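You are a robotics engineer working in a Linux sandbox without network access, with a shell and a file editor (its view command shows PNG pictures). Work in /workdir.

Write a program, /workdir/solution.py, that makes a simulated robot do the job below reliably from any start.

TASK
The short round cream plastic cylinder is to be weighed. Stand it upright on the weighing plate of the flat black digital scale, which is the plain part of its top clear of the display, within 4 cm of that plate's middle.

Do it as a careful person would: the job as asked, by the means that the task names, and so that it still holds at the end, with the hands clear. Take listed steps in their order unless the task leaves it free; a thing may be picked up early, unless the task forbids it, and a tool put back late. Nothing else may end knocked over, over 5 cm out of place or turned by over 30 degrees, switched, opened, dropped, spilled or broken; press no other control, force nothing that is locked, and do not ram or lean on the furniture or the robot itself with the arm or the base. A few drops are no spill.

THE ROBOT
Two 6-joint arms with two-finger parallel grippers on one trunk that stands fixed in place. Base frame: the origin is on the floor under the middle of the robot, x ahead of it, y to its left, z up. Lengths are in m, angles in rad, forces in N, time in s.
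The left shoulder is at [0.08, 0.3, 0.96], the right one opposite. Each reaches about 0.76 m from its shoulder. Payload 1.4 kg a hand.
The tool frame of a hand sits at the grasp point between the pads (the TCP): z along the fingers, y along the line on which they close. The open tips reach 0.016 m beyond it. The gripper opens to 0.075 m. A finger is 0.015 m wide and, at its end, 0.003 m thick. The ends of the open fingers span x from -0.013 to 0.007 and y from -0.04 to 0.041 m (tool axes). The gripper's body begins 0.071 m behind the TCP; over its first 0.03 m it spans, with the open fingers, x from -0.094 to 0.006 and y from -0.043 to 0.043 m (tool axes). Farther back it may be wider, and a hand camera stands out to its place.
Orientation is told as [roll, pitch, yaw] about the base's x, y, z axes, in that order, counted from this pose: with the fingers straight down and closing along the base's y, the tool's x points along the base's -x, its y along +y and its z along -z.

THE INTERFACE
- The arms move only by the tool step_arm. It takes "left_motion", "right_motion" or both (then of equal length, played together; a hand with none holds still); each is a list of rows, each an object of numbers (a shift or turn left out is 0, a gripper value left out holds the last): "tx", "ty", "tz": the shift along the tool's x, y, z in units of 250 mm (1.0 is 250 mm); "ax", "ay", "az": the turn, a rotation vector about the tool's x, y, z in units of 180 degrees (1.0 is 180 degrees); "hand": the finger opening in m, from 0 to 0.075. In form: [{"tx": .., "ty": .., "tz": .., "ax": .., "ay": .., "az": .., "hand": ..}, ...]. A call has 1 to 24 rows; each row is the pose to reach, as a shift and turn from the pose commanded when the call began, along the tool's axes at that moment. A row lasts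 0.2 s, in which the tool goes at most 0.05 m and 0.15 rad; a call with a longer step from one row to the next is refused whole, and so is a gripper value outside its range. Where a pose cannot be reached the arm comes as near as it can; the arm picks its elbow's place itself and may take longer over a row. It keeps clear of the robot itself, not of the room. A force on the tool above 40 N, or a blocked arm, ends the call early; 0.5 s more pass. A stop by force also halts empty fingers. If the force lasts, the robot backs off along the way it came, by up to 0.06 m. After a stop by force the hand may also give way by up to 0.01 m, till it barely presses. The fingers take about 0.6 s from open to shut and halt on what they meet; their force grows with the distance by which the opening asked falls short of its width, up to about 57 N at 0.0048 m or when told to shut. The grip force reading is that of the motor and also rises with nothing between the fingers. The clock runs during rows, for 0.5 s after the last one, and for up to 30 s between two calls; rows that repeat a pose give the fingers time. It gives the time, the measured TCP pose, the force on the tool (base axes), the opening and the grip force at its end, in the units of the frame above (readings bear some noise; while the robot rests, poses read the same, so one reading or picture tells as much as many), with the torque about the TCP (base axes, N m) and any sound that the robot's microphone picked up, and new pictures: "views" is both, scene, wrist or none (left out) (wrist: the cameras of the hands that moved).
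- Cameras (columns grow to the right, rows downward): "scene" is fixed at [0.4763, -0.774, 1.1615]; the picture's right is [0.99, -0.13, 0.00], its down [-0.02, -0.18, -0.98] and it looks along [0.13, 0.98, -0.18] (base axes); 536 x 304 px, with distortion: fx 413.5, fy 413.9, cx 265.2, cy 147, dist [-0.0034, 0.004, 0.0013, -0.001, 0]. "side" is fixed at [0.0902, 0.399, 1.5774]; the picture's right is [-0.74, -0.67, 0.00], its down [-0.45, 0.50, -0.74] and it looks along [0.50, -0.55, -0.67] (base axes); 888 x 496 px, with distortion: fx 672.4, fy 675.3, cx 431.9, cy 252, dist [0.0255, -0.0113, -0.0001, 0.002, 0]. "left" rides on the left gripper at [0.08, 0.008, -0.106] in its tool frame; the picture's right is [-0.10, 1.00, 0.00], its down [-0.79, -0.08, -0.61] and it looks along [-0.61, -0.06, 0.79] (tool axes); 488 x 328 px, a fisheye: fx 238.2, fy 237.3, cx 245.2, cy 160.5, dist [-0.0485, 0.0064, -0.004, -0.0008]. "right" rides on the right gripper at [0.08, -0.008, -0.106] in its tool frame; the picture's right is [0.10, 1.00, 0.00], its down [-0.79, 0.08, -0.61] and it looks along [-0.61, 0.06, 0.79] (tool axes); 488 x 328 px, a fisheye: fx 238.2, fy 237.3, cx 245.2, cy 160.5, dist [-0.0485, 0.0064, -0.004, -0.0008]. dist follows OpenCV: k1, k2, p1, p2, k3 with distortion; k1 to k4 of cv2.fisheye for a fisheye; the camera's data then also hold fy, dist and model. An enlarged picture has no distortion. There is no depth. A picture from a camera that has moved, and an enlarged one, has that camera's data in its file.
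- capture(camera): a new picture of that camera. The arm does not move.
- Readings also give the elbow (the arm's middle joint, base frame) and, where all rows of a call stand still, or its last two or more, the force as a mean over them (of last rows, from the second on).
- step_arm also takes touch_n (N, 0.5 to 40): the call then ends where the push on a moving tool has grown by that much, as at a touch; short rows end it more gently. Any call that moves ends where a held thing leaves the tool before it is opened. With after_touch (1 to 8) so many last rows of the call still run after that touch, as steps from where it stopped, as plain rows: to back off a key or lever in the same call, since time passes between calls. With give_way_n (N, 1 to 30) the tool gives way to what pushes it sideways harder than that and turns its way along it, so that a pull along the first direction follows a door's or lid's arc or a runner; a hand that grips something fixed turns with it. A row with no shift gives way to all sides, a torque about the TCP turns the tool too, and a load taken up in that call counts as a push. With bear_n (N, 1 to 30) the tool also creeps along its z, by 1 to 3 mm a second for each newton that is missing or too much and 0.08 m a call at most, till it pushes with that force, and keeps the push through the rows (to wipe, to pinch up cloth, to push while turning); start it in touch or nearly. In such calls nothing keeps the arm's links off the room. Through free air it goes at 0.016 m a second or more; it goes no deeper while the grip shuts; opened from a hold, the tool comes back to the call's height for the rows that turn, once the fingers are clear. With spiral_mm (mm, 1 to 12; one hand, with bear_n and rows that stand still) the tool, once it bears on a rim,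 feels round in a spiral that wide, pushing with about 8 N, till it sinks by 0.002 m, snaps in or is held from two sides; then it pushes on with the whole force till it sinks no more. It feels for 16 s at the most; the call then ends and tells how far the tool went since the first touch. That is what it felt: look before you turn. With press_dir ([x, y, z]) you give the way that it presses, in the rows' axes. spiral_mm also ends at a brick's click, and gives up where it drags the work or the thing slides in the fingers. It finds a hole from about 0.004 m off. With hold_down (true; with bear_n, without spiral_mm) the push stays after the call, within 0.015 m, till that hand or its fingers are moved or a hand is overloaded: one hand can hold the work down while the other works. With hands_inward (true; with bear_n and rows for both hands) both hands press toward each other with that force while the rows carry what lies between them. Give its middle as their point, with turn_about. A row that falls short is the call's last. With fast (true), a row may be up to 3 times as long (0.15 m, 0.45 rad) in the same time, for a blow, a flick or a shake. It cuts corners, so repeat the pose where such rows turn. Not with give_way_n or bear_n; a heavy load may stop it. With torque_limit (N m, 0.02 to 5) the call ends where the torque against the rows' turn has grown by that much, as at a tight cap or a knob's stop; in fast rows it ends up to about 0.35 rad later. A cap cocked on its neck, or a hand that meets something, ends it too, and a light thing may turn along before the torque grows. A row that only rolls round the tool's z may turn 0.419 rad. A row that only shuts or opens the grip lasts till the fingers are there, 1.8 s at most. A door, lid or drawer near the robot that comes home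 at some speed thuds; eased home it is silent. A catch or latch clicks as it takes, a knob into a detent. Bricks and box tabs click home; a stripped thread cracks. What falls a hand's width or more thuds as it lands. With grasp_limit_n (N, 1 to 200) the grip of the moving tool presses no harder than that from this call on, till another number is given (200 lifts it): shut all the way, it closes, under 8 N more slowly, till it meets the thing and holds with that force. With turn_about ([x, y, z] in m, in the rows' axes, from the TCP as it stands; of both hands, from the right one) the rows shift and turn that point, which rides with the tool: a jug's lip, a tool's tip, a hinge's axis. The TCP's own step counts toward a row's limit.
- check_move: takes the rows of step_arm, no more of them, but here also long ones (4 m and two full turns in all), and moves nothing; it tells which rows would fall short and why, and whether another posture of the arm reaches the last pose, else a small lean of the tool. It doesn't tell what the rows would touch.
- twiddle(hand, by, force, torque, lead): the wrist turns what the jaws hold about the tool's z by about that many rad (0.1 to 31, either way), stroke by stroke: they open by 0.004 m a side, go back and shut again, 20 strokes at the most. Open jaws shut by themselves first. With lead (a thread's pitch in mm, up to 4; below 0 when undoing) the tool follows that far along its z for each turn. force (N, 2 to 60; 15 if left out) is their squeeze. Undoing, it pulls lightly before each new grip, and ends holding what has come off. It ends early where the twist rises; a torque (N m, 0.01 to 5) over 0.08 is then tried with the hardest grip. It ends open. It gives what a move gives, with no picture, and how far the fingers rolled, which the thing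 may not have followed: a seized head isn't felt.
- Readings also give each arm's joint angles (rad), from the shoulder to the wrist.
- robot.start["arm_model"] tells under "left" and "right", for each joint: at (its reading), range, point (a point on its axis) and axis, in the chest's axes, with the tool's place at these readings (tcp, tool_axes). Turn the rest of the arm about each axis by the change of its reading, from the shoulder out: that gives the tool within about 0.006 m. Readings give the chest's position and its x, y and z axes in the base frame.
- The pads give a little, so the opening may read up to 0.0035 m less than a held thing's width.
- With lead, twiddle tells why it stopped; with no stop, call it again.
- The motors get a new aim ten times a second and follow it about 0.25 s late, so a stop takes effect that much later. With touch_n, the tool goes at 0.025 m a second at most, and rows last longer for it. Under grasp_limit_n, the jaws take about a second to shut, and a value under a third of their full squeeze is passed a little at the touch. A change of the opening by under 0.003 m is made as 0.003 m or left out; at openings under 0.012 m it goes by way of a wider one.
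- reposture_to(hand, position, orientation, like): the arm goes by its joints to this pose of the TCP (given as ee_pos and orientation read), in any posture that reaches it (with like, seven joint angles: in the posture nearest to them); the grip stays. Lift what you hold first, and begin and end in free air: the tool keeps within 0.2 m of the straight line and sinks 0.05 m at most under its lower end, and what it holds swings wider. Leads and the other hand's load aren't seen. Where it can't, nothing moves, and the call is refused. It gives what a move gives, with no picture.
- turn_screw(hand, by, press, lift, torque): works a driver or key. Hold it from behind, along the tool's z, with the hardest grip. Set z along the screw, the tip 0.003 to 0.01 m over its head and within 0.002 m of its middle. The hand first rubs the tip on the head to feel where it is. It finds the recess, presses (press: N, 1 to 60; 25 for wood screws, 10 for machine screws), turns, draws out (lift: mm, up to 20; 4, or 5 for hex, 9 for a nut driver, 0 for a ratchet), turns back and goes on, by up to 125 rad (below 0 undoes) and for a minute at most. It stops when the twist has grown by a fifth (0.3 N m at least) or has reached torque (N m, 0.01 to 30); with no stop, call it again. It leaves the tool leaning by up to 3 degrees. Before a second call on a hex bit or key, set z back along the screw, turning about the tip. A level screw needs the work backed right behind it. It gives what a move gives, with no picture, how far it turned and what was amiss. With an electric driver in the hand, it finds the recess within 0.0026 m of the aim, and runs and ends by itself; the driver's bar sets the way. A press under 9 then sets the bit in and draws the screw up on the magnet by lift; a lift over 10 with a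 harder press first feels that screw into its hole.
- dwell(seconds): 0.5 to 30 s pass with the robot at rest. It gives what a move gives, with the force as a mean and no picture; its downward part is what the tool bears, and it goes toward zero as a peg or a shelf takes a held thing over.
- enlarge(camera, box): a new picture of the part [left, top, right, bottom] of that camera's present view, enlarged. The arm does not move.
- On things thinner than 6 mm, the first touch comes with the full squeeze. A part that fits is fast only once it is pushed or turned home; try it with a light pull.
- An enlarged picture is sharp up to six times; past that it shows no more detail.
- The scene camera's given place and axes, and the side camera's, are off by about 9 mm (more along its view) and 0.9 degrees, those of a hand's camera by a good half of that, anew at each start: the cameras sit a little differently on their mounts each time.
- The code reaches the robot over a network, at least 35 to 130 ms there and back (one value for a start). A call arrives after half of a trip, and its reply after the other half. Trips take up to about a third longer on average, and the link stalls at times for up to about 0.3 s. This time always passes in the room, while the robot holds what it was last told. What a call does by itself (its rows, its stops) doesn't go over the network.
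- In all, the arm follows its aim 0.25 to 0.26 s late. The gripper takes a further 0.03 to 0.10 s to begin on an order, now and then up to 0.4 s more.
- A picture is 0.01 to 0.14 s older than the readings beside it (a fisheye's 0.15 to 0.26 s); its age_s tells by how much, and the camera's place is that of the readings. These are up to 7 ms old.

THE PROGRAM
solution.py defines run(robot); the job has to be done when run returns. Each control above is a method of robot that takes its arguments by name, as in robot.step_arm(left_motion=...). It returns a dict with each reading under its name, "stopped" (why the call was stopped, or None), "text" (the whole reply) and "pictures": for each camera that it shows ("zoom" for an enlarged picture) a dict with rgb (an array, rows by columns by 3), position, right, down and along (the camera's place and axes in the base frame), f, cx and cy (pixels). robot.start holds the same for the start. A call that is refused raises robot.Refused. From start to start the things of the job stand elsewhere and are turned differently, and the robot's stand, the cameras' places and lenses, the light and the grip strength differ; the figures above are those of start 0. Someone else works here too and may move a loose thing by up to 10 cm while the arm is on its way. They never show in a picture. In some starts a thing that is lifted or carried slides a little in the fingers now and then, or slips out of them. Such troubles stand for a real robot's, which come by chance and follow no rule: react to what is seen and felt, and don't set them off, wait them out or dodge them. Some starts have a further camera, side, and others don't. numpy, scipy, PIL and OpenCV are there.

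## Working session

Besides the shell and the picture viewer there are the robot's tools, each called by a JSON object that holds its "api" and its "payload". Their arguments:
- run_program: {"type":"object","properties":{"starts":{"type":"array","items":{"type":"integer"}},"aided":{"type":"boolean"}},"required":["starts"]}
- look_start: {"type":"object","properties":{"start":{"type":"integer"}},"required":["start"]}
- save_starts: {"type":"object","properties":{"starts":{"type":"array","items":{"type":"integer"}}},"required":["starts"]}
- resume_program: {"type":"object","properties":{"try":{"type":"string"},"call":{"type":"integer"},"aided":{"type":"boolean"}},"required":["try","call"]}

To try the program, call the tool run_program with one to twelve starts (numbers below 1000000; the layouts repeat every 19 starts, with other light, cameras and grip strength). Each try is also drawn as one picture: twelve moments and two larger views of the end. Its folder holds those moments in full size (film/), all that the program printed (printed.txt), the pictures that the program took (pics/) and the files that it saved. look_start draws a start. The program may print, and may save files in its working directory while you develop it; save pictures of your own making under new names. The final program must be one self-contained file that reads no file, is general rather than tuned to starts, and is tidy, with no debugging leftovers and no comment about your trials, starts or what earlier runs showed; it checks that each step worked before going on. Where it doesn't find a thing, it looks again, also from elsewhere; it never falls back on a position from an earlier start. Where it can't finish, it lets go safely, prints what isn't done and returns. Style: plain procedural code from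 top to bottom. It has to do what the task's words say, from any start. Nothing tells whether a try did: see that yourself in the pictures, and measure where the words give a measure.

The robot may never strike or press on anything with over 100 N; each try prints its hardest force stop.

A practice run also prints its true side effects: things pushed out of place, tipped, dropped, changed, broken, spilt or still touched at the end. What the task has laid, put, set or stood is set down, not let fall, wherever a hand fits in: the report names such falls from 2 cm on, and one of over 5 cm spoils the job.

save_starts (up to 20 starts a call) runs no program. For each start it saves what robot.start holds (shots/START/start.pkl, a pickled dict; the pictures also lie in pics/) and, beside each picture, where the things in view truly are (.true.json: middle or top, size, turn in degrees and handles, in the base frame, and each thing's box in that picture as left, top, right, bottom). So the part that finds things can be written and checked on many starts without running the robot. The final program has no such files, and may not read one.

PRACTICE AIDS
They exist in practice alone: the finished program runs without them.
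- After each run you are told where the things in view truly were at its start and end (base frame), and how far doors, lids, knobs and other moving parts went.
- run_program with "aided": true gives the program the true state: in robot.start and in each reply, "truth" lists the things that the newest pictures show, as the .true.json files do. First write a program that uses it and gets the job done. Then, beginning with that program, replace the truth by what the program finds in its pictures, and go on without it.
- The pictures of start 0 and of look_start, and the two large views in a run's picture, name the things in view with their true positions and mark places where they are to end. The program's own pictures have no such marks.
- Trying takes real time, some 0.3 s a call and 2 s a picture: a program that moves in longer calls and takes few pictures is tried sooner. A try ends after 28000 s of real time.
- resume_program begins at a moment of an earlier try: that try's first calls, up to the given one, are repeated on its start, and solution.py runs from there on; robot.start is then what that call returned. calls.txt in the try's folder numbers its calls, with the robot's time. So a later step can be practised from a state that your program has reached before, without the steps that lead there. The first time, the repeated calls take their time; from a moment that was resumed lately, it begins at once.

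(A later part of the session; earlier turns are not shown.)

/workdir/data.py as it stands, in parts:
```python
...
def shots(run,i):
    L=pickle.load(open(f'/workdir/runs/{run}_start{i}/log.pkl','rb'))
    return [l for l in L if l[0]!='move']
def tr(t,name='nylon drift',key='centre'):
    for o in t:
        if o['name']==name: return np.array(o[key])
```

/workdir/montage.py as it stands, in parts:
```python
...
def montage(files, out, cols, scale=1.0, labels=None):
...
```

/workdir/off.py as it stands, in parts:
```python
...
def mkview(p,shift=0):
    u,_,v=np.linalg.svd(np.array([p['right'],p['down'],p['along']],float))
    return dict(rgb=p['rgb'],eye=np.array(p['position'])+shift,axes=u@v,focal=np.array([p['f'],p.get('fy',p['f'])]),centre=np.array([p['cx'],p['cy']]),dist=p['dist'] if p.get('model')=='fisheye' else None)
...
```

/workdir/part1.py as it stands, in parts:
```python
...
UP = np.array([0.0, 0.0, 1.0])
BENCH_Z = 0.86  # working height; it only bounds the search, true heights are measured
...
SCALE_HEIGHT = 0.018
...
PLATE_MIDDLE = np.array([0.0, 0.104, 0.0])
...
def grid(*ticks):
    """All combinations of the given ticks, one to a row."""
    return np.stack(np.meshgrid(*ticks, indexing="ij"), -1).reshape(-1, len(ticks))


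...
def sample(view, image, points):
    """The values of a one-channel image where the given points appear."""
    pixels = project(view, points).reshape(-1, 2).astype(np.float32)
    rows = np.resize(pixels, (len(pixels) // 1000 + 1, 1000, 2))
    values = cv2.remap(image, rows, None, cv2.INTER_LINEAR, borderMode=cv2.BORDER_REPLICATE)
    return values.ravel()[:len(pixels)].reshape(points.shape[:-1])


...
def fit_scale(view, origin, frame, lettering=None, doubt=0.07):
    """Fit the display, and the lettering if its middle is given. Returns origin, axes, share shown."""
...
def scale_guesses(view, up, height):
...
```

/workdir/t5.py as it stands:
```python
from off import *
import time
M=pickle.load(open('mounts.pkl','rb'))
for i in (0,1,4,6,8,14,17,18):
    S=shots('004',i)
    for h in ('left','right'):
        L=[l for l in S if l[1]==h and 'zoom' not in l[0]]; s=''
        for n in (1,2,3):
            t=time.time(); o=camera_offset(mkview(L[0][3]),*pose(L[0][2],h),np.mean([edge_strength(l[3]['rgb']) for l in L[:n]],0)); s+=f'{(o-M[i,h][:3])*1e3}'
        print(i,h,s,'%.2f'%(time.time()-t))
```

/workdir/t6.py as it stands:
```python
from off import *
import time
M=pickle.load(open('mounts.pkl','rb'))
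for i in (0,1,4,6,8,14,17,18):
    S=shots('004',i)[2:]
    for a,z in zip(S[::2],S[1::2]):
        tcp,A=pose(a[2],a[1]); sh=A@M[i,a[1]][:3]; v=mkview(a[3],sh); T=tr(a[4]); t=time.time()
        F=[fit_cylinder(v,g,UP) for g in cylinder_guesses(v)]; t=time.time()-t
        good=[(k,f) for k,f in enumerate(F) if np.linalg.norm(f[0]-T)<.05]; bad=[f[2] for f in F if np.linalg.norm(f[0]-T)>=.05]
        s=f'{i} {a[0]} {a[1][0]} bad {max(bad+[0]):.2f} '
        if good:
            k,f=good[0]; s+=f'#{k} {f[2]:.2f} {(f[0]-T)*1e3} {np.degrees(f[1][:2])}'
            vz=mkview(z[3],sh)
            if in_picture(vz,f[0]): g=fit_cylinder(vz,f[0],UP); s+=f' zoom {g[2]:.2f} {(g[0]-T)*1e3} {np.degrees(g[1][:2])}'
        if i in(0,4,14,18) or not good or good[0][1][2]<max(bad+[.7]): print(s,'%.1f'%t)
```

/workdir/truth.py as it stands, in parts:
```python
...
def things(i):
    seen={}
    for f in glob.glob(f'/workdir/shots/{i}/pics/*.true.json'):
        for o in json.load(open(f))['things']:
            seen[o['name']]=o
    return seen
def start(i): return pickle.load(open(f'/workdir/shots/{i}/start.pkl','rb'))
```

```bash
cd /workdir; cat solution.py; cat off.py data.py montage.py truth.py; ls runs
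```

```text
import numpy as np, pickle, sys
sys.path.insert(0,'/workdir')
from cam import project
from scipy.spatial.transform import Rotation as Rot
R0=np.diag([-1.,1,-1])
def axes(yaw,lean): return Rot.from_euler('xyz',[0,-lean,yaw]).as_matrix()@R0
def pose(r,h): return np.array(r[h+'_ee_pos']), Rot.from_euler('xyz',r[h+'_orientation']).as_matrix()@R0
LOG=[]
def rows(r,h,p,R,n=None):
    p0,A=pose(r,h)
    d=A.T@(np.array(p)-p0); w=Rot.from_matrix(A.T@R).as_rotvec()
    n=n or int(np.ceil(max(np.linalg.norm(d)/0.03,np.linalg.norm(w)/0.12,2)))
    return [dict(zip(('tx','ty','tz','ax','ay','az'),map(float,np.r_[d/0.25,w/np.pi]*k/n))) for k in range(1,n+1)]
def go(robot,r,**t):
    n=max(len(rows(r,h,*v)) for h,v in t.items())
    r=robot.step_arm(views='none',**{h+'_motion':rows(r,h,*v,n) for h,v in t.items()})
    for h,v in t.items():
        p,A=pose(r,h); LOG.append(('move',h,r,v))
    return r
def shot(robot,r,c,tag,P=None,half=0.05):
    s=robot.capture(camera=c); p=s['pictures'][c]; LOG.append((tag,c,r,p,s['truth']))
    if P is not None:
        q=project(p,np.array(P)); h=238*(half/np.linalg.norm(P-p['position'])+0.1)
        b=[int(max(0,q[0]-h)),int(max(0,q[1]-h)),int(min(488,q[0]+h)),int(min(328,q[1]+h))]
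        try:
            s=robot.enlarge(camera=c,box=b); LOG.append((tag+'_zoom',c,r,s['pictures']['zoom'],s['truth']))
        except robot.Refused as e: print('refused',b,e)
def need(r,z):
    for t in np.radians(np.arange(20,53,1.)):
        zw=z-.96+.24*np.cos(t)+.043*np.sin(t)
        if .02+np.sqrt(.503**2-zw**2)+.24*np.sin(t)-.043*np.cos(t)>=r: break
    return t
def polar(h,az,rad,z,lean):
    s=1 if h=='left' else -1
    return (np.array([.06+rad*np.cos(az),.3*s+rad*np.sin(az),z]),axes(az,lean))
def run(robot):
    r=robot.start
    D=np.radians
    T={o['name']:o for o in r['truth']}
    C=np.array(T['nylon drift']['centre']); S=np.array(T['kitchen scale pan']['top'])
    for c in('left','right'): LOG.append(('start',c,r.copy(),r['pictures'][c],r['truth']))
    r=go(robot,r,left=([0.39,0.3,1.0],axes(0,D(5))),right=([0.39,-0.3,1.0],axes(0,D(5))))
    t=dict(left=polar('left',D(-20),.48,1.03,D(33)),right=polar('right',D(20),.45,1.03,D(24)))
    r=go(robot,r,**t)
    shot(robot,r,'left','survey',S,0.13); shot(robot,r,'right','survey',C)
    r=go(robot,r,left=polar('left',D(0),.40,1.03,D(20)))
    for h in('right','left'):
        d=C[:2]-[.06,.3 if h=='left' else -.3]; az=np.arctan2(d[1],d[0]); rad=np.hypot(*d)
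        lean=need(rad,.90); 
        if h=='left':
            rad=min(rad,.67); r=go(robot,r,left=polar(h,az,.5,1.02,lean))
        for tag,back,z in(('a',.06,.975),('b',.025,.945),('c',0.01,.922)):
            t={h:polar(h,az,rad-back,z,lean)}
            r=go(robot,r,**t)
            shot(robot,r,h,tag,C)
        if h=='right':
            r=go(robot,r,right=polar(h,az,.46,1.0,lean)); r=go(robot,r,right=polar(h,0,.40,1.03,D(20)))
    r=go(robot,r,left=polar('left',az,rad-.08,1.0,lean))
    d=S[:2]-[.06,.3]; az=np.arctan2(d[1],d[0]); rad=np.hypot(*d)
    r=go(robot,r,left=polar('left',az,rad-.08,1.02,lean)); shot(robot,r,'left','s1',S,.13)
    r=go(robot,r,left=polar('left',az,rad-.02,.96,lean)); shot(robot,r,'left','s2',S,.13)
    for l in LOG: l[2].pop('pictures',None)
    pickle.dump(LOG,open('log.pkl','wb'))
from part1 import *
import pickle
from data import shots,tr
from montage import montage
np.set_printoptions(precision=1,suppress=True,linewidth=200,floatmode='fixed')
def mkview(p,shift=0):
    u,_,v=np.linalg.svd(np.array([p['right'],p['down'],p['along']],float))
    return dict(rgb=p['rgb'],eye=np.array(p['position'])+shift,axes=u@v,focal=np.array([p['f'],p.get('fy',p['f'])]),centre=np.array([p['cx'],p['cy']]),dist=p['dist'] if p.get('model')=='fisheye' else None)
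def pose(r,h): return np.array(r[h+'_ee_pos']), Rotation.from_euler('xyz',r[h+'_orientation']).as_matrix()@np.diag([-1.,1,-1])
def dots(v,P,im=None,col=(0,0,255)):
    im=v['rgb'][...,::-1].copy() if im is None else im
    for q in project(v,P): cv2.circle(im,(int(round(q[0]*8)),int(round(q[1]*8))),8,col,-1,cv2.LINE_AA,3)
    return im
import pickle,glob,numpy as np
def shots(run,i):
    L=pickle.load(open(f'/workdir/runs/{run}_start{i}/log.pkl','rb'))
    return [l for l in L if l[0]!='move']
def tr(t,name='nylon drift',key='centre'):
    for o in t:
        if o['name']==name: return np.array(o[key])
import sys, cv2, numpy as np
def montage(files, out, cols, scale=1.0, labels=None):
    ims=[cv2.imread(f) if isinstance(f,str) else f for f in files]
    ims=[cv2.resize(i,None,fx=scale,fy=scale,interpolation=cv2.INTER_AREA if scale<1 else cv2.INTER_CUBIC) for i in ims]
    h=max(i.shape[0] for i in ims); w=max(i.shape[1] for i in ims)
    rows=(len(ims)+cols-1)//cols
    M=np.zeros((rows*h,cols*w,3),np.uint8)
    for k,i in enumerate(ims):
        r,c=divmod(k,cols); M[r*h:r*h+i.shape[0],c*w:c*w+i.shape[1]]=i
        if labels: cv2.putText(M,str(labels[k]),(c*w+4,r*h+16),0,0.55,(0,255,0),2)
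    cv2.imwrite(out,M)
import json,glob,pickle
def things(i):
    seen={}
    for f in glob.glob(f'/workdir/shots/{i}/pics/*.true.json'):
        for o in json.load(open(f))['things']:
            seen[o['name']]=o
    return seen
def start(i): return pickle.load(open(f'/workdir/shots/{i}/start.pkl','rb'))
003_start0
003_start14
003_start4
004_start0
004_start1
004_start14
004_start17
004_start18
004_start4
004_start6
004_start8
```

```bash
cd /workdir; cat > t7.py <<'E'
from off import *
import time
for i in (0,1,4,6,8,14,17,18):
    S=shots('004',i)
    for tag,h,r,p,t in S:
        if tag not in('survey','s1','s2'): continue
        v=mkview(p); t0=time.time()
        M=tr(t,'kitchen scale pan','top')
        G=scale_guesses(v,UP,BENCH_Z+SCALE_HEIGHT)
        res=[]
        for o,f,l in G[:12]:
            o2,f2,sh,c=fit_scale(v,o,f,l)
            res.append((c+20*(1-sh),o2+f2@PLATE_MIDDLE,f2,sh,c))
        res.sort(key=lambda x:x[0])
        print(i,tag,h,len(G),'%.1fs'%(time.time()-t0),*[( (1000*(x[1]-M)).round(),np.degrees(Rotation.from_matrix(x[2]).as_rotvec()).round(),round(float(x[3]),2),round(float(x[4]),1)) for x in res[:2]] if M is not None else 'noM')
E
python t7.py 2>&1 | sed 's/array//g'
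```

```text
0 survey left 12 1.1s (([ 16.0, -16.0,   2.0]), ([-2.0, -0.0, -2.0]), 1.0, 0.7) (([ 16.0, -16.0,   2.0]), ([-2.0, -0.0, -3.0]), 1.0, 0.7)
0 survey right 7 0.7s (([  3.0, -13.0, -30.0]), ([-1.0,  5.0, -3.0]), 1.0, 8.0) (([  1.0, -15.0, -28.0]), ([-1.0,  5.0, -3.0]), 1.0, 8.2)
0 s1 left 19 1.1s (([ 15.0, -10.0,   5.0]), ([-2.0, -0.0, -2.0]), 1.0, 1.4) (([ 15.0, -10.0,   5.0]), ([-2.0, -0.0, -2.0]), 1.0, 1.7)
0 s2 left 9 0.8s (([16.0, -8.0,  3.0]), ([-2.0, -1.0, -2.0]), 1.0, 0.7) (([16.0, -8.0,  3.0]), ([-2.0, -1.0, -2.0]), 1.0, 0.8)
1 survey left 13 1.0s (([ 15.0,   3.0, -15.0]), ([-0.0,  1.0,  2.0]), 1.0, 1.2) (([ 15.0,   3.0, -15.0]), ([-0.0,  1.0,  2.0]), 1.0, 1.2)
1 survey right 7 0.7s (([  5.0, -11.0, -12.0]), ([ 1.0,  4.0, -3.0]), 1.0, 2.9) (([  6.0, -10.0, -13.0]), ([ 1.0,  4.0, -3.0]), 1.0, 3.1)
1 s1 left 9 0.9s (([17.0, -0.0, -9.0]), ([-1.0,  1.0,  2.0]), 1.0, 1.9) (([17.0, -0.0, -9.0]), ([-0.0,  1.0,  2.0]), 1.0, 2.0)
1 s2 left 9 0.8s (([19.0, -4.0, -9.0]), ([-1.0,  2.0,  3.0]), 1.0, 0.6) (([18.0, -4.0, -9.0]), ([-1.0,  2.0,  3.0]), 1.0, 0.9)
4 survey left 18 1.1s (([ 14.0, -18.0,   5.0]), ([ 1.0, -3.0, -6.0]), 1.0, 3.9) (([ 14.0, -18.0,   5.0]), ([ 1.0, -3.0, -6.0]), 1.0, 4.0)
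4 survey right 15 1.0s (([ 2.0, 11.0, 30.0]), ([-0.0, -6.0,  2.0]), 1.0, 11.0) (([ 2.0, 11.0, 30.0]), ([-0.0, -6.0,  2.0]), 1.0, 11.0)
4 s1 left 12 1.0s (([14.0, -4.0,  4.0]), ([ 1.0, -2.0, -4.0]), 1.0, 2.1) (([13.0, -3.0,  4.0]), ([ 1.0, -2.0, -4.0]), 1.0, 2.2)
4 s2 left 10 0.9s (([13.0, -7.0,  6.0]), ([ 1.0, -3.0, -5.0]), 1.0, 1.3) (([13.0, -7.0,  6.0]), ([ 1.0, -3.0, -5.0]), 1.0, 1.3)
6 survey left 6 0.6s (([ -9.0,   7.0, -14.0]), ([-1.0,  2.0, -0.0]), 1.0, 1.7) (([ -9.0,   7.0, -14.0]), ([-1.0,  2.0, -0.0]), 1.0, 1.8)
6 survey right 16 1.1s (([ -4.0, -16.0,  -6.0]), ([ 0.0,  3.0, -2.0]), 1.0, 3.1) (([ -3.0, -16.0,  -6.0]), ([ 0.0,  3.0, -2.0]), 1.0, 3.7)
6 s1 left 9 0.8s (([ -7.0,   7.0, -12.0]), ([-1.0,  2.0,  0.0]), 1.0, 0.9) (([ -7.0,   7.0, -11.0]), ([-1.0,  2.0, -0.0]), 1.0, 0.9)
6 s2 left 9 0.9s (([-3.0,  6.0, -8.0]), ([-1.0,  2.0, -0.0]), 1.0, 0.8) (([-3.0,  6.0, -8.0]), ([-1.0,  2.0, -0.0]), 1.0, 0.8)
8 survey left 9 0.9s (([12.0, -8.0,  0.0]), ([-3.0, -1.0,  0.0]), 1.0, 3.8) (([12.0, -8.0,  0.0]), ([-3.0, -1.0,  0.0]), 1.0, 3.8)
8 survey right 7 0.7s (([-18.0, -19.0, -24.0]), ([-4.0,  4.0,  3.0]), 1.0, 5.6) (([-18.0, -19.0, -24.0]), ([-4.0,  4.0,  3.0]), 1.0, 5.6)
8 s1 left 12 1.1s (([ 9.0, -6.0,  2.0]), ([-3.0, -1.0,  0.0]), 1.0, 9.1) (([ 9.0, -6.0,  2.0]), ([-3.0, -1.0,  0.0]), 1.0, 9.1)
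8 s2 left 7 0.7s (([ 7.0, -7.0,  2.0]), ([-3.0, -1.0,  0.0]), 1.0, 2.3) (([ 7.0, -7.0, -0.0]), ([-4.0, -1.0,  0.0]), 1.0, 2.9)
14 survey left 13 1.0s (([  1.0,   1.0, -25.0]), ([-0.0,  3.0, -2.0]), 1.0, 1.9) (([  1.0,   1.0, -24.0]), ([-0.0,  3.0, -2.0]), 1.0, 1.9)
14 survey right 10 0.9s (([-16.0,   8.0,   5.0]), ([0.0, 1.0, 3.0]), 1.0, 0.9) (([-15.0,   9.0,   5.0]), ([0.0, 1.0, 3.0]), 1.0, 1.0)
14 s1 left 6 0.6s (([  94.0, -731.0,  -71.0]), ([  0.0,   2.0, -80.0]), 1.0, 2.4) (([  8.0,   9.0, -13.0]), ([ 2.0,  3.0, -0.0]), 1.0, 3.3)
14 s2 left 11 1.0s (([ 10.0,   3.0, -14.0]), ([ 1.0,  4.0, -2.0]), 1.0, 2.2) (([ 10.0,   3.0, -14.0]), ([ 1.0,  4.0, -2.0]), 1.0, 2.4)
17 survey left 7 0.7s (([ 15.0, -14.0,  22.0]), ([-0.0, -4.0, -3.0]), 1.0, 4.6) (([ 15.0, -14.0,  22.0]), ([-0.0, -4.0, -3.0]), 1.0, 4.6)
17 survey right 4 0.5s (([-167.0, -383.0,   86.0]), ([ -11.0,    7.0, -162.0]), 0.57, 11.3) (([77.0, 54.0, 47.0]), ([-3.0,  3.0, 38.0]), 0.82, 91.1)
17 s1 left 13 1.1s (([15.0, -7.0, 17.0]), ([ 0.0, -3.0, -3.0]), 1.0, 2.2) (([15.0, -7.0, 17.0]), ([ 0.0, -3.0, -3.0]), 1.0, 2.6)
17 s2 left 0 0.2s
18 survey left 10 0.9s (([  6.0, -20.0,   1.0]), ([ 1.0, -0.0, -7.0]), 1.0, 1.3) (([  7.0, -20.0,   1.0]), ([ 1.0, -0.0, -7.0]), 1.0, 1.6)
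18 survey right 9 0.8s (([13.0, 10.0, 24.0]), ([ 2.0, -2.0, -1.0]), 0.93, 16.9) (([14.0, 10.0, 24.0]), ([ 2.0, -2.0, -1.0]), 0.93, 17.4)
18 s1 left 9 0.8s (([ 7.0, -4.0,  2.0]), ([ 3.0, -1.0, -5.0]), 1.0, 1.1) (([ 7.0, -4.0,  2.0]), ([ 3.0, -1.0, -5.0]), 1.0, 1.2)
18 s2 left 5 0.5s (([ 7.0, -5.0,  3.0]), ([ 3.0, -1.0, -5.0]), 1.0, 0.9) (([ 7.0, -5.0,  3.0]), ([ 3.0, -1.0, -6.0]), 1.0, 1.2)
```

```bash
cd /workdir; cat > t8.py <<'E'
from off import *
ims=[];lab=[]
for i in (0,1,4,6,8,14,17,18):
    for tag,h,r,p,t in shots('004',i):
        if tag in('survey','s1','s2') and h=='left': ims.append(p['rgb'][...,::-1].copy()); lab.append(f'{i} {tag}')
montage(ims[:12],'v/a.png',3,1,lab[:12])
E
python t8.py
```

```text
(no output)
```

View /workdir/v/a.png

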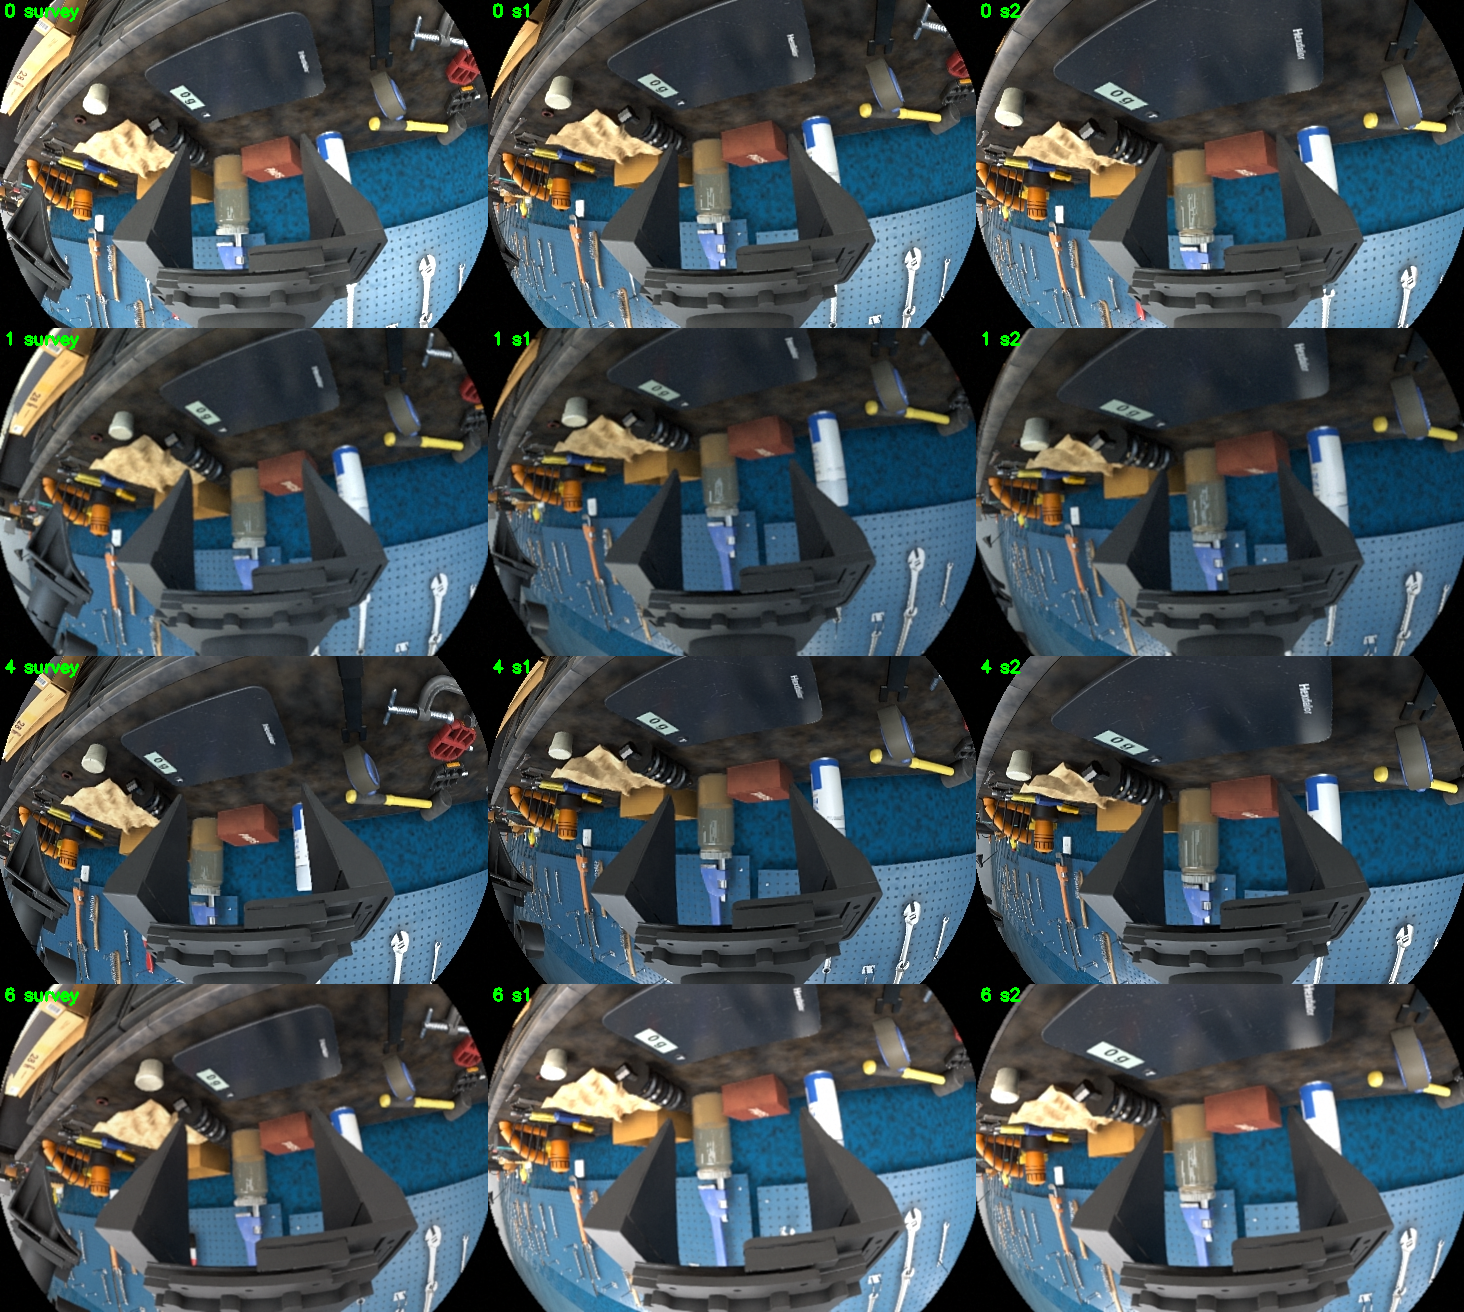

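```bash
cd /workdir; cat > t9.py <<'E'
from truth import *
import numpy as np, json
np.set_printoptions(precision=3,suppress=True,linewidth=200)
s=start(0); m=s['arm_model']
print(m.keys() if hasattr(m,'keys') else m)
print(json.dumps(m['left'],default=lambda o:np.round(o,4).tolist())[:1800])
print([k for k in s.keys()])
for i in range(19):
    T=things(i); C=np.array(T['nylon drift']['centre']); M=np.array(T['kitchen scale pan']['top'])
    rl=lambda p:np.hypot(p[0]-.06,p[1]-.3); rr=lambda p:np.hypot(p[0]-.06,p[1]+.3)
    print(i,M[:2],(C-M)[:2],'L cyl %.3f pan %.3f | R cyl %.3f pan %.3f corner %.3f'%(rl(C),rl(M),rr(C),rr(M),rr(M+[-.055,-.06,0])))
T=things(0);M=np.array(T['kitchen scale pan']['top'])
for k,o in T.items():
    c=np.array(o.get('centre',o.get('top')))
    if np.linalg.norm(c[:2]-M[:2])<.45: print(k,c-[M[0],M[1],.86],{a:b for a,b in o.items() if a in('size','turn','turn_deg')})
E
python t9.py
```

```text
dict_keys(['left', 'right'])
{"at": [0.00541, 0.46461, 0.0, 1.62403, 1.04894, 1.57167, -0.00436], "range": [[-2.58309, 3.01942], [-1.53589, 2.05949], [0.0, 0.0], [0.03491, 3.05433], [-1.53589, 1.53589], [0.03491, 3.10669], [-2.05949, 2.05949]], "point": [[0.06, 0.3, -0.0409], [0.08, 0.2999, 0.0], [0.08, 0.2999, 0.0], [0.1983, 0.2992, 0.236], [0.4409, 0.2979, 0.1668], [0.4807, 0.2977, 0.093], [0.4413, 0.298, 0.0575]], "axis": [[0.0, 0.0, -1.0], [0.0054, 1.0, 0.0], [0.0, 0.0, 0.0], [0.0054, 1.0, 0.0], [0.0054, 1.0, 0.0], [1.0, -0.0054, 0.004], [-0.004, -0.0008, 1.0]], "slides": [false, false, false, false, false, false, false], "tcp": [0.3978, 0.2985, -0.0736], "tool_axes": [[-0.9999, 0.0098, -0.004], [0.0098, 1.0, 0.0009], [0.004, 0.0008, -1.0]]}
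['stopped', 'text', 'time', 'left_ee_pos', 'left_orientation', 'left_force', 'left_ft_torque', 'left_width', 'left_gripper_force', 'left_joint angles', 'left_elbow', 'right_ee_pos', 'right_orientation', 'right_force', 'right_ft_torque', 'right_width', 'right_gripper_force', 'right_joint angles', 'right_elbow', 'chest position', 'chest axes', 'pictures', 'arm_model']
0 [0.62  0.118] [-0.087 -0.227] L cyl 0.625 pan 0.589 | R cyl 0.510 pan 0.699 corner 0.619
1 [0.62  0.118] [-0.058 -0.237] L cyl 0.654 pan 0.589 | R cyl 0.534 pan 0.699 corner 0.619
2 [0.62  0.118] [-0.034 -0.231] L cyl 0.669 pan 0.589 | R cyl 0.558 pan 0.699 corner 0.619
3 [0.62  0.118] [-0.066 -0.211] L cyl 0.631 pan 0.589 | R cyl 0.536 pan 0.699 corner 0.619
4 [0.62  0.068] [-0.07 -0.2 ] L cyl 0.653 pan 0.606 | R cyl 0.518 pan 0.670 corner 0.592
5 [0.62  0.118] [-0.1   -0.277] L cyl 0.650 pan 0.589 | R cyl 0.481 pan 0.699 corner 0.619
6 [0.67  0.118] [-0.071 -0.175] L cyl 0.647 pan 0.637 | R cyl 0.591 pan 0.739 corner 0.660
7 [0.62  0.068] [-0.07  -0.179] L cyl 0.640 pan 0.606 | R cyl 0.525 pan 0.670 corner 0.592
8 [0.62  0.118] [-0.107 -0.28 ] L cyl 0.647 pan 0.589 | R cyl 0.474 pan 0.699 corner 0.619
9 [0.62  0.068] [-0.106 -0.173] L cyl 0.608 pan 0.606 | R cyl 0.494 pan 0.670 corner 0.592
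10 [0.62  0.118] [-0.069 -0.262] L cyl 0.662 pan 0.589 | R cyl 0.515 pan 0.699 corner 0.619
11 [0.62  0.118] [-0.033 -0.178] L cyl 0.638 pan 0.589 | R cyl 0.579 pan 0.699 corner 0.619
12 [0.62  0.068] [-0.097 -0.203] L cyl 0.635 pan 0.606 | R cyl 0.492 pan 0.670 corner 0.592
13 [0.62  0.118] [-0.102 -0.186] L cyl 0.588 pan 0.589 | R cyl 0.513 pan 0.699 corner 0.619
14 [0.67  0.068] [-0.102 -0.248] L cyl 0.699 pan 0.653 | R cyl 0.522 pan 0.712 corner 0.635
15 [0.62  0.068] [-0.07  -0.268] L cyl 0.700 pan 0.606 | R cyl 0.500 pan 0.670 corner 0.592
16 [0.67  0.068] [-0.104 -0.187] L cyl 0.657 pan 0.653 | R cyl 0.537 pan 0.712 corner 0.635
17 [0.67  0.168] [-0.103 -0.217] L cyl 0.616 pan 0.624 | R cyl 0.566 pan 0.769 corner 0.689
18 [0.67  0.118] [-0.042 -0.21 ] L cyl 0.690 pan 0.637 | R cyl 0.605 pan 0.739 corner 0.660
nylon drift [-0.087 -0.227  0.017] {'size': [0.044, 0.044, 0.034]}
kitchen scale pan [0.    0.    0.018] {'size': [0.146, 0.14]}
pedal spanner [-0.07   0.187  0.008] {'size': [0.27, 0.04, 0.016]}
28 mm ball bearing [-0.06  -0.338  0.003] {'size': [0.028, 0.028, 0.007]}
socket [-0.048 -0.403 -0.087] {'size': [0.019, 0.018, 0.028]}
bit tray [-0.037 -0.403 -0.09 ] {'size': [0.11, 0.195, 0.03]}
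adjustable spanner [-0.075  0.312 -0.087] {'size': [0.208, 0.056, 0.015]}
g clamp [-0.02   0.332  0.013] {'size': [0.194, 0.099, 0.027]}
small tub [-0.02   0.047 -0.088] {'size': [0.1, 0.08, 0.035]}
kitchen scale [ 0.    -0.018  0.009] {'size': [0.17, 0.22, 0.018]}
```

```bash
cd /workdir; cat > t10.py <<'E'
from off import *
for i in (0,1,4,6,8,14,17,18):
    for tag,h,r,p,t in shots('004',i):
        if tag not in('survey','s1'): continue
        v=mkview(p)
        M=tr(t,'kitchen scale pan','top')
        G=scale_guesses(v,UP,BENCH_Z+SCALE_HEIGHT)
        seen=set()
        for o,f,l in G:
            o2,f2,sh,c=fit_scale(v,o,f,l)
            m=o2+f2@PLATE_MIDDLE
            good=np.linalg.norm(m-M)<.05
            if good and good in seen: continue
            seen.add(good)
            face=o2+np.c_[grid(np.linspace(-.06,.06,9),np.linspace(.03,.15,9)),np.zeros(81)]@f2.T
            disp=o2+np.c_[grid(np.linspace(-.028,.028,9),np.linspace(-.01,.01,5)),np.zeros(45)]@f2.T
            g=cv2.cvtColor(v['rgb'],cv2.COLOR_RGB2GRAY).astype(np.float32)
            a=sample(v,g,face); d=sample(v,g,disp)
            rgb=[np.median(sample(v,v['rgb'][...,k].astype(np.float32),disp)) for k in range(3)]
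            print(i,tag,h,'GOOD' if good else 'bad ',(1000*(m-M)).round(),'sh %.2f c %.1f'%(sh,c),'face',np.percentile(a,[10,50,90]),'disp',np.percentile(d,[10,50,90]),np.array(rgb))
E
python t10.py
```

```text
0 survey left GOOD [ 16.0 -16.0   2.0] sh 1.00 c 2.8 face [49.3 57.7 63.9] disp [120.1 234.1 244.3] [217.5 240.5 233.7]
0 survey right GOOD [  1.0 -15.0 -28.0] sh 1.00 c 8.2 face [39.8 44.1 54.8] disp [128.6 163.4 193.5] [153.0 169.0 161.0]
0 survey right bad  [ -37.0 -255.0   18.0] sh 1.00 c 63.7 face [ 25.4  32.6 186.7] disp [122.1 145.4 193.1] [136.2 150.6 143.2]
0 survey right bad  [ -37.0 -255.0   18.0] sh 1.00 c 71.0 face [ 25.3  32.7 186.8] disp [122.0 145.2 193.1] [135.7 150.6 143.7]
0 survey right bad  [132.0 284.0 -69.0] sh 0.79 c 102.0 face [ 37.8  46.9 101.6] disp [ 64.8 138.2 199.8] [136.5 138.5 140.1]
0 survey right bad  [165.0 359.0 -97.0] sh 0.79 c 45.0 face [38.2 45.8 88.4] disp [ 74.4 145.2 202.0] [144.1 145.6 147.3]
0 s1 left GOOD [ 15.0 -10.0   6.0] sh 1.00 c 7.7 face [42.6 48.5 56.0] disp [115.1 192.5 202.1] [178.3 199.6 192.8]
0 s1 left bad  [ 39.0 -45.0 -31.0] sh 1.00 c 160.3 face [43.4 47.7 53.7] disp [103.2 194.9 203.8] [180.6 202.0 194.5]
0 s1 left bad  [ 39.0 -45.0 -31.0] sh 1.00 c 156.8 face [43.4 47.7 53.7] disp [104.6 194.9 203.8] [180.5 202.0 194.3]
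0 s1 left bad  [ 39.0 -45.0 -31.0] sh 1.00 c 148.1 face [43.4 47.5 53.6] disp [100.4 194.9 203.8] [180.7 202.0 193.8]
1 survey left GOOD [ 14.0   3.0 -13.0] sh 1.00 c 6.6 face [38.0 45.3 50.8] disp [122.2 175.8 194.3] [162.4 182.9 172.1]
1 survey left bad  [ -98.0 -485.0  -32.0] sh 1.00 c 29.1 face [ 46.4  73.9 114.8] disp [215.3 248.6 253.3] [252.3 250.1 225.1]
1 survey right bad  [ 311.0 -202.0  -30.0] sh 0.18 c 22.5 face [ 25.3  81.8 102.9] disp [ 92.9  96.9 104.0] [111.7  94.2  70.2]
1 survey right GOOD [  5.0 -11.0 -12.0] sh 1.00 c 2.9 face [35.3 40.1 47.1] disp [ 92.9 165.3 177.1] [156.4 171.7 153.8]
1 s1 left GOOD [16.0  0.0 -8.0] sh 1.00 c 4.8 face [32.7 37.4 42.9] disp [106.4 142.8 156.5] [130.3 149.5 141.0]
4 survey left bad  [131.0 196.0  28.0] sh 0.61 c 97.0 face [33.3 50.0 85.9] disp [35.2 48.7 59.8] [49.6 48.7 47.2]
4 survey left bad  [174.0 440.0 -24.0] sh 0.61 c 4.9 face [ 31.1  56.8 101.0] disp [37.4 47.8 59.7] [49.4 47.8 45.7]
4 survey left GOOD [ 14.0 -17.0   5.0] sh 1.00 c 11.6 face [46.6 48.5 52.7] disp [121.4 197.0 212.6] [180.9 205.4 201.2]
4 survey right bad  [ -33.0 -230.0   84.0] sh 1.00 c 72.5 face [ 14.0  23.4 177.7] disp [103.2 137.9 174.8] [125.7 143.8 138.8]
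4 survey right GOOD [ 2.0 11.0 30.0] sh 1.00 c 18.0 face [35.6 39.8 59.1] disp [106.6 155.6 172.9] [142.4 162.2 156.2]
4 survey right bad  [ -33.0 -230.0   84.0] sh 1.00 c 75.0 face [ 14.0  23.4 177.0] disp [102.9 137.5 175.0] [125.8 143.7 137.8]
4 survey right bad  [-130.0 -320.0  100.0] sh 0.46 c 48.7 face [ 31.1  51.9 174.0] disp [ 37.7 139.2 184.5] [139.7 141.5 126.8]
4 survey right bad  [-115.0 -113.0   96.0] sh 0.46 c 679.3 face [31.4 40.5 76.5] disp [ 36.0  90.5 186.7] [92.3 90.5 87.3]
4 survey right bad  [-115.0 -113.0   96.0] sh 0.46 c 674.4 face [31.8 40.1 76.6] disp [ 36.0  90.5 186.6] [92.3 90.5 87.3]
4 survey right bad  [-115.0 -113.0   96.0] sh 0.46 c 674.4 face [31.8 40.1 76.6] disp [ 36.0  90.5 186.6] [92.3 90.5 87.3]
4 s1 left GOOD [13.0 -3.0  5.0] sh 1.00 c 2.9 face [35.8 44.9 50.8] disp [113.5 187.6 197.9] [169.7 195.2 190.7]
6 survey left GOOD [ -9.0   8.0 -13.0] sh 1.00 c 4.8 face [45.6 53.6 58.9] disp [144.8 198.8 222.5] [190.3 204.2 196.3]
6 survey right bad  [-215.0 -151.0   72.0] sh 0.43 c 617.6 face [ 43.2  73.2 122.2] disp [ 37.6 161.8 209.7] [175.3 160.3 132.4]
6 survey right bad  [-7.0  5.0 74.0] sh 0.75 c 273.8 face [47.9 53.5 84.6] disp [ 47.1 215.5 254.5] [192.0 216.1 228.9]
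6 survey right bad  [82.0 63.0 44.0] sh 0.75 c 96.7 face [47.2 49.8 82.1] disp [101.9 222.0 255.0] [208.3 224.3 244.8]
6 survey right bad  [ -67.0 -297.0   36.0] sh 0.57 c 659.7 face [ 30.3  48.2 222.2] disp [159.9 195.4 226.4] [209.0 193.7 168.1]
6 survey right bad  [-7.0  5.0 74.0] sh 0.75 c 283.9 face [47.9 53.3 84.0] disp [ 47.1 215.5 254.5] [192.0 217.6 229.6]
6 survey right bad  [82.0 64.0 44.0] sh 0.75 c 99.8 face [47.2 49.8 82.0] disp [102.2 223.5 255.0] [208.3 225.8 244.7]
6 survey right GOOD [ -2.0 -15.0  -7.0] sh 1.00 c 4.2 face [48.2 57.0 80.9] disp [140.7 215.4 235.0] [208.0 220.6 207.8]
6 survey right bad  [-215.0 -151.0   72.0] sh 0.39 c 619.8 face [ 43.2  73.3 122.8] disp [ 37.6 160.1 209.1] [172.6 158.1 130.7]
6 survey right bad  [-7.0  5.0 74.0] sh 0.71 c 291.4 face [47.9 53.5 84.2] disp [ 46.6 214.3 254.6] [191.1 218.2 232.2]
6 survey right bad  [83.0 64.0 44.0] sh 0.71 c 102.8 face [47.2 49.8 82.2] disp [103.8 227.4 255.0] [215.8 229.5 248.2]
6 survey right bad  [83.0 64.0 44.0] sh 0.71 c 101.8 face [47.2 49.8 82.3] disp [102.8 225.6 255.0] [213.6 227.8 247.3]
6 s1 left GOOD [ -7.0   7.0 -11.0] sh 1.00 c 1.9 face [56.6 68.9 78.2] disp [179.9 245.0 254.1] [240.6 247.1 245.0]
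8 survey left GOOD [12.0 -7.0  1.0] sh 1.00 c 9.0 face [46.1 64.5 69.6] disp [177.5 236.8 253.3] [236.9 239.5 223.8]
8 survey right bad  [ 131.0 -243.0   68.0] sh 1.00 c 124.5 face [ 40.7  82.0 115.8] disp [ 74.5 123.3 182.3] [164.5 110.6  96.8]
8 survey right bad  [289.0 142.0 -54.0] sh 0.86 c 7.5 face [42.5 50.0 70.6] disp [70.5 88.0 97.4] [92.0 87.7 79.6]
8 survey right bad  [ -38.0 -257.0   32.0] sh 1.00 c 85.7 face [ 22.8  38.1 189.5] disp [141.3 180.6 234.6] [172.9 185.4 174.3]
8 survey right GOOD [-18.0 -19.0 -24.0] sh 1.00 c 5.9 face [38.8 53.0 59.5] disp [155.3 204.0 234.7] [195.0 210.2 195.7]
8 s1 left GOOD [ 4.0  2.0 25.0] sh 1.00 c 39.7 face [42.8 59.0 69.0] disp [163.0 228.6 240.8] [224.1 234.6 208.5]
8 s1 left bad  [ 242.0 -399.0   -5.0] sh 0.82 c 30.2 face [116.6 237.2 247.7] disp [ 69.1 125.5 202.1] [131.1 124.5 114.1]
14 survey left GOOD [  0.0   2.0 -23.0] sh 1.00 c 7.2 face [55.8 58.0 66.4] disp [149.0 191.2 219.1] [179.4 198.8 184.1]
14 survey left bad  [  52.0 -269.0    0.0] sh 0.71 c 57.7 face [196.6 229.5 243.9] disp [170.0 246.7 249.9] [254.3 252.8 193.7]
14 survey right bad  [ 25.0 252.0 -35.0] sh 0.93 c 147.5 face [21.2 31.7 39.7] disp [ 43.0  78.7 124.3] [75.1 79.3 86.1]
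14 survey right bad  [ -52.0 -231.0   58.0] sh 1.00 c 91.6 face [ 21.1  35.8 198.6] disp [110.1 138.3 175.0] [130.8 142.4 134.5]
14 survey right GOOD [-16.0   8.0   6.0] sh 1.00 c 2.2 face [43.3 47.1 68.9] disp [116.3 151.3 174.4] [142.7 156.6 147.8]
14 survey right bad  [-121.0 -347.0   50.0] sh 0.57 c 443.3 face [ 40.5  55.1 108.2] disp [144.2 170.8 198.4] [179.1 170.8 147.3]
14 survey right bad  [-132.0  314.0   -0.0] sh 0.86 c 147.6 face [39.5 57.0 97.5] disp [ 74.8 122.4 225.6] [122.4 122.4 122.8]
14 s1 left GOOD [  8.0   9.0 -13.0] sh 1.00 c 3.9 face [37.9 47.0 57.0] disp [134.5 190.9 199.9] [179.2 197.5 184.0]
14 s1 left bad  [  94.0 -731.0  -71.0] sh 1.00 c 2.4 face [ 57.2 131.8 192.0] disp [ 90.9 116.5 146.8] [120.1 116.5 116.1]
17 survey left bad  [ 591.0 -764.0 -170.0] sh 0.71 c 439.1 face [ 51.1 103.4 191.6] disp [214.2 223.5 228.9] [254.4 221.5 155.9]
17 survey left GOOD [ 15.0 -14.0  22.0] sh 1.00 c 5.9 face [46.0 50.6 58.3] disp [140.0 192.2 210.3] [182.0 199.2 180.6]
17 survey right bad  [ -47.0 -143.0   46.0] sh 0.64 c 193.6 face [ 43.4  55.3 104.3] disp [ 53.0  61.7 105.6] [54.5 63.8 68.6]
17 survey right bad  [-167.0 -383.0   86.0] sh 0.57 c 11.3 face [ 33.4  52.5 131.0] disp [ 80.7 187.1 237.0] [198.1 188.8 152.9]
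17 survey right bad  [-177.0 -378.0   90.0] sh 0.57 c 113.0 face [ 37.2  53.9 171.0] disp [ 59.0 176.1 245.3] [186.1 177.0 147.7]
17 survey right bad  [77.0 54.0 47.0] sh 0.82 c 91.1 face [ 41.1  45.9 113.0] disp [136.9 220.0 252.4] [204.0 224.0 242.0]
17 s1 left bad  [285.0 264.0  28.0] sh 0.21 c 189.0 face [ 55.8  94.4 129.7] disp [50.1 59.5 65.4] [63.7 59.2 49.5]
17 s1 left bad  [281.0 479.0  22.0] sh 0.21 c 301.1 face [ 28.0  58.4 106.9] disp [50.9 59.6 65.4] [63.7 58.8 50.2]
17 s1 left GOOD [15.0 -6.0 17.0] sh 1.00 c 5.3 face [51.0 54.2 63.5] disp [128.0 194.2 209.3] [186.2 201.4 182.8]
17 s1 left bad  [ -60.0 -334.0   -8.0] sh 0.82 c 17.1 face [46.5 58.4 89.6] disp [198.2 236.1 247.0] [254.5 237.9 177.0]
17 s1 left bad  [ -46.0 -352.0  -36.0] sh 0.82 c 27.6 face [ 43.2  58.9 229.2] disp [172.0 233.5 247.7] [253.5 234.5 175.1]
18 survey left bad  [ 576.0  721.0 -120.0] sh 1.00 c 36.4 face [55.7 67.1 95.8] disp [77.8 87.7 94.2] [94.8 85.8 79.7]
18 survey left GOOD [  6.0 -20.0   2.0] sh 1.00 c 3.3 face [60.5 71.0 80.4] disp [185.1 252.0 254.6] [248.5 253.2 252.9]
18 survey right bad  [243.0 -69.0 -40.0] sh 0.86 c 60.4 face [27.6 41.9 51.8] disp [ 32.8  68.0 134.8] [67.8 68.1 67.4]
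18 survey right bad  [ -11.0 -219.0   54.0] sh 0.86 c 28.7 face [ 17.8  28.1 152.7] disp [106.3 160.8 184.5] [155.2 164.7 153.1]
18 survey right bad  [ -28.0 -234.0   53.0] sh 0.86 c 28.7 face [ 18.0  30.2 158.9] disp [100.9 136.3 182.4] [132.4 140.1 129.8]
18 survey right GOOD [13.0 10.0 24.0] sh 0.86 c 25.9 face [34.8 45.6 60.6] disp [107.0 163.3 183.4] [158.9 166.9 156.5]
18 survey right bad  [ -11.0 -219.0   54.0] sh 0.93 c 33.0 face [ 18.3  27.9 151.5] disp [106.1 159.6 184.5] [154.4 163.6 152.1]
18 survey right bad  [ -29.0 -234.0   53.0] sh 0.93 c 33.3 face [ 18.0  30.4 156.7] disp [100.0 136.9 182.5] [132.4 140.6 131.5]
18 s1 left bad  [ 30.0 -39.0 -33.0] sh 1.00 c 129.5 face [67.8 80.6 90.1] disp [180.1 253.8 255.0] [252.0 254.7 254.4]
18 s1 left GOOD [ 6.0 -4.0  3.0] sh 1.00 c 1.7 face [67.5 80.2 90.7] disp [183.5 253.3 255.0] [251.8 254.1 254.0]
18 s1 left bad  [ 31.0 -39.0 -33.0] sh 1.00 c 128.0 face [67.6 80.8 89.4] disp [178.7 253.8 255.0] [252.0 254.7 254.5]
18 s1 left bad  [  41.0 -746.0  -75.0] sh 1.00 c 7.5 face [ 93.6 220.4 244.7] disp [148.9 187.7 236.2] [188.4 188.6 183.6]
```

```bash
cd /workdir; grep -n "strength\|pool" t5.py t6.py | head -20; python - <<'E'
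from truth import *
s=start(0); print(s['text'][:600]); p=s['pictures']['left']; print({k:v for k,v in p.items() if k!='rgb'})
E
tail -5 runs/004_start0/calls.txt | cut -c1-300; ls runs/004_start0
```

```text
t5.py:9:            t=time.time(); o=camera_offset(mkview(L[0][3]),*pose(L[0][2],h),np.mean([edge_strength(l[3]['rgb']) for l in L[:n]],0)); s+=f'{(o-M[i,h][:3])*1e3}'
time: 0.0
left_ee_pos: [0.3977, 0.2985, 0.8863]
left_orientation: [0.002, -0.004, -0.011]
left_force: [0.1, 0.2, -1.2]
left_ft_torque: [0.02, 0.03, 0.02]
left_width: 0.075
left_gripper_force: 0.0
left_joint angles: [0.005, 0.464, 0.0, 1.625, 1.049, 1.571, -0.005]
left_elbow: [0.1979, 0.2991, 1.196]
right_ee_pos: [0.3954, -0.2994, 0.8851]
right_orientation: [-0.009, 0.009, 0.01]
right_force: [-0.4, -1.2, 0.2]
right_ft_torque: [0.0, 0.0, 0.06]
right_width: 0.075
right_gripper_force: 0.1
right_joint angles: [0.005, 0.468, 0.0, 1.625, 1.056, 1.58, -0.003]
right_elbow: [0.1989, -0.2991, 1.1961]
che
{'position': array([0.3173, 0.307 , 0.9923]), 'right': array([1.083e-01, 9.941e-01, 8.000e-04]), 'down': array([ 0.7842, -0.0859,  0.6145]), 'along': array([ 0.611 , -0.066 , -0.7888]), 'f': 238.2, 'cx': 245.2, 'cy': 160.5, 'fy': 237.3, 'dist': array([-0.0485,  0.0064, -0.004 , -0.0008]), 'model': 'fisheye', 'age_s': 0.251}
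31 25.2 s capture
32 25.4 s enlarge
33 26.6 s step_arm
34 26.7 s capture
35 26.9 s enlarge
calls.txt
film
film.png
log.pkl
pics
printed.txt
solution.py
```

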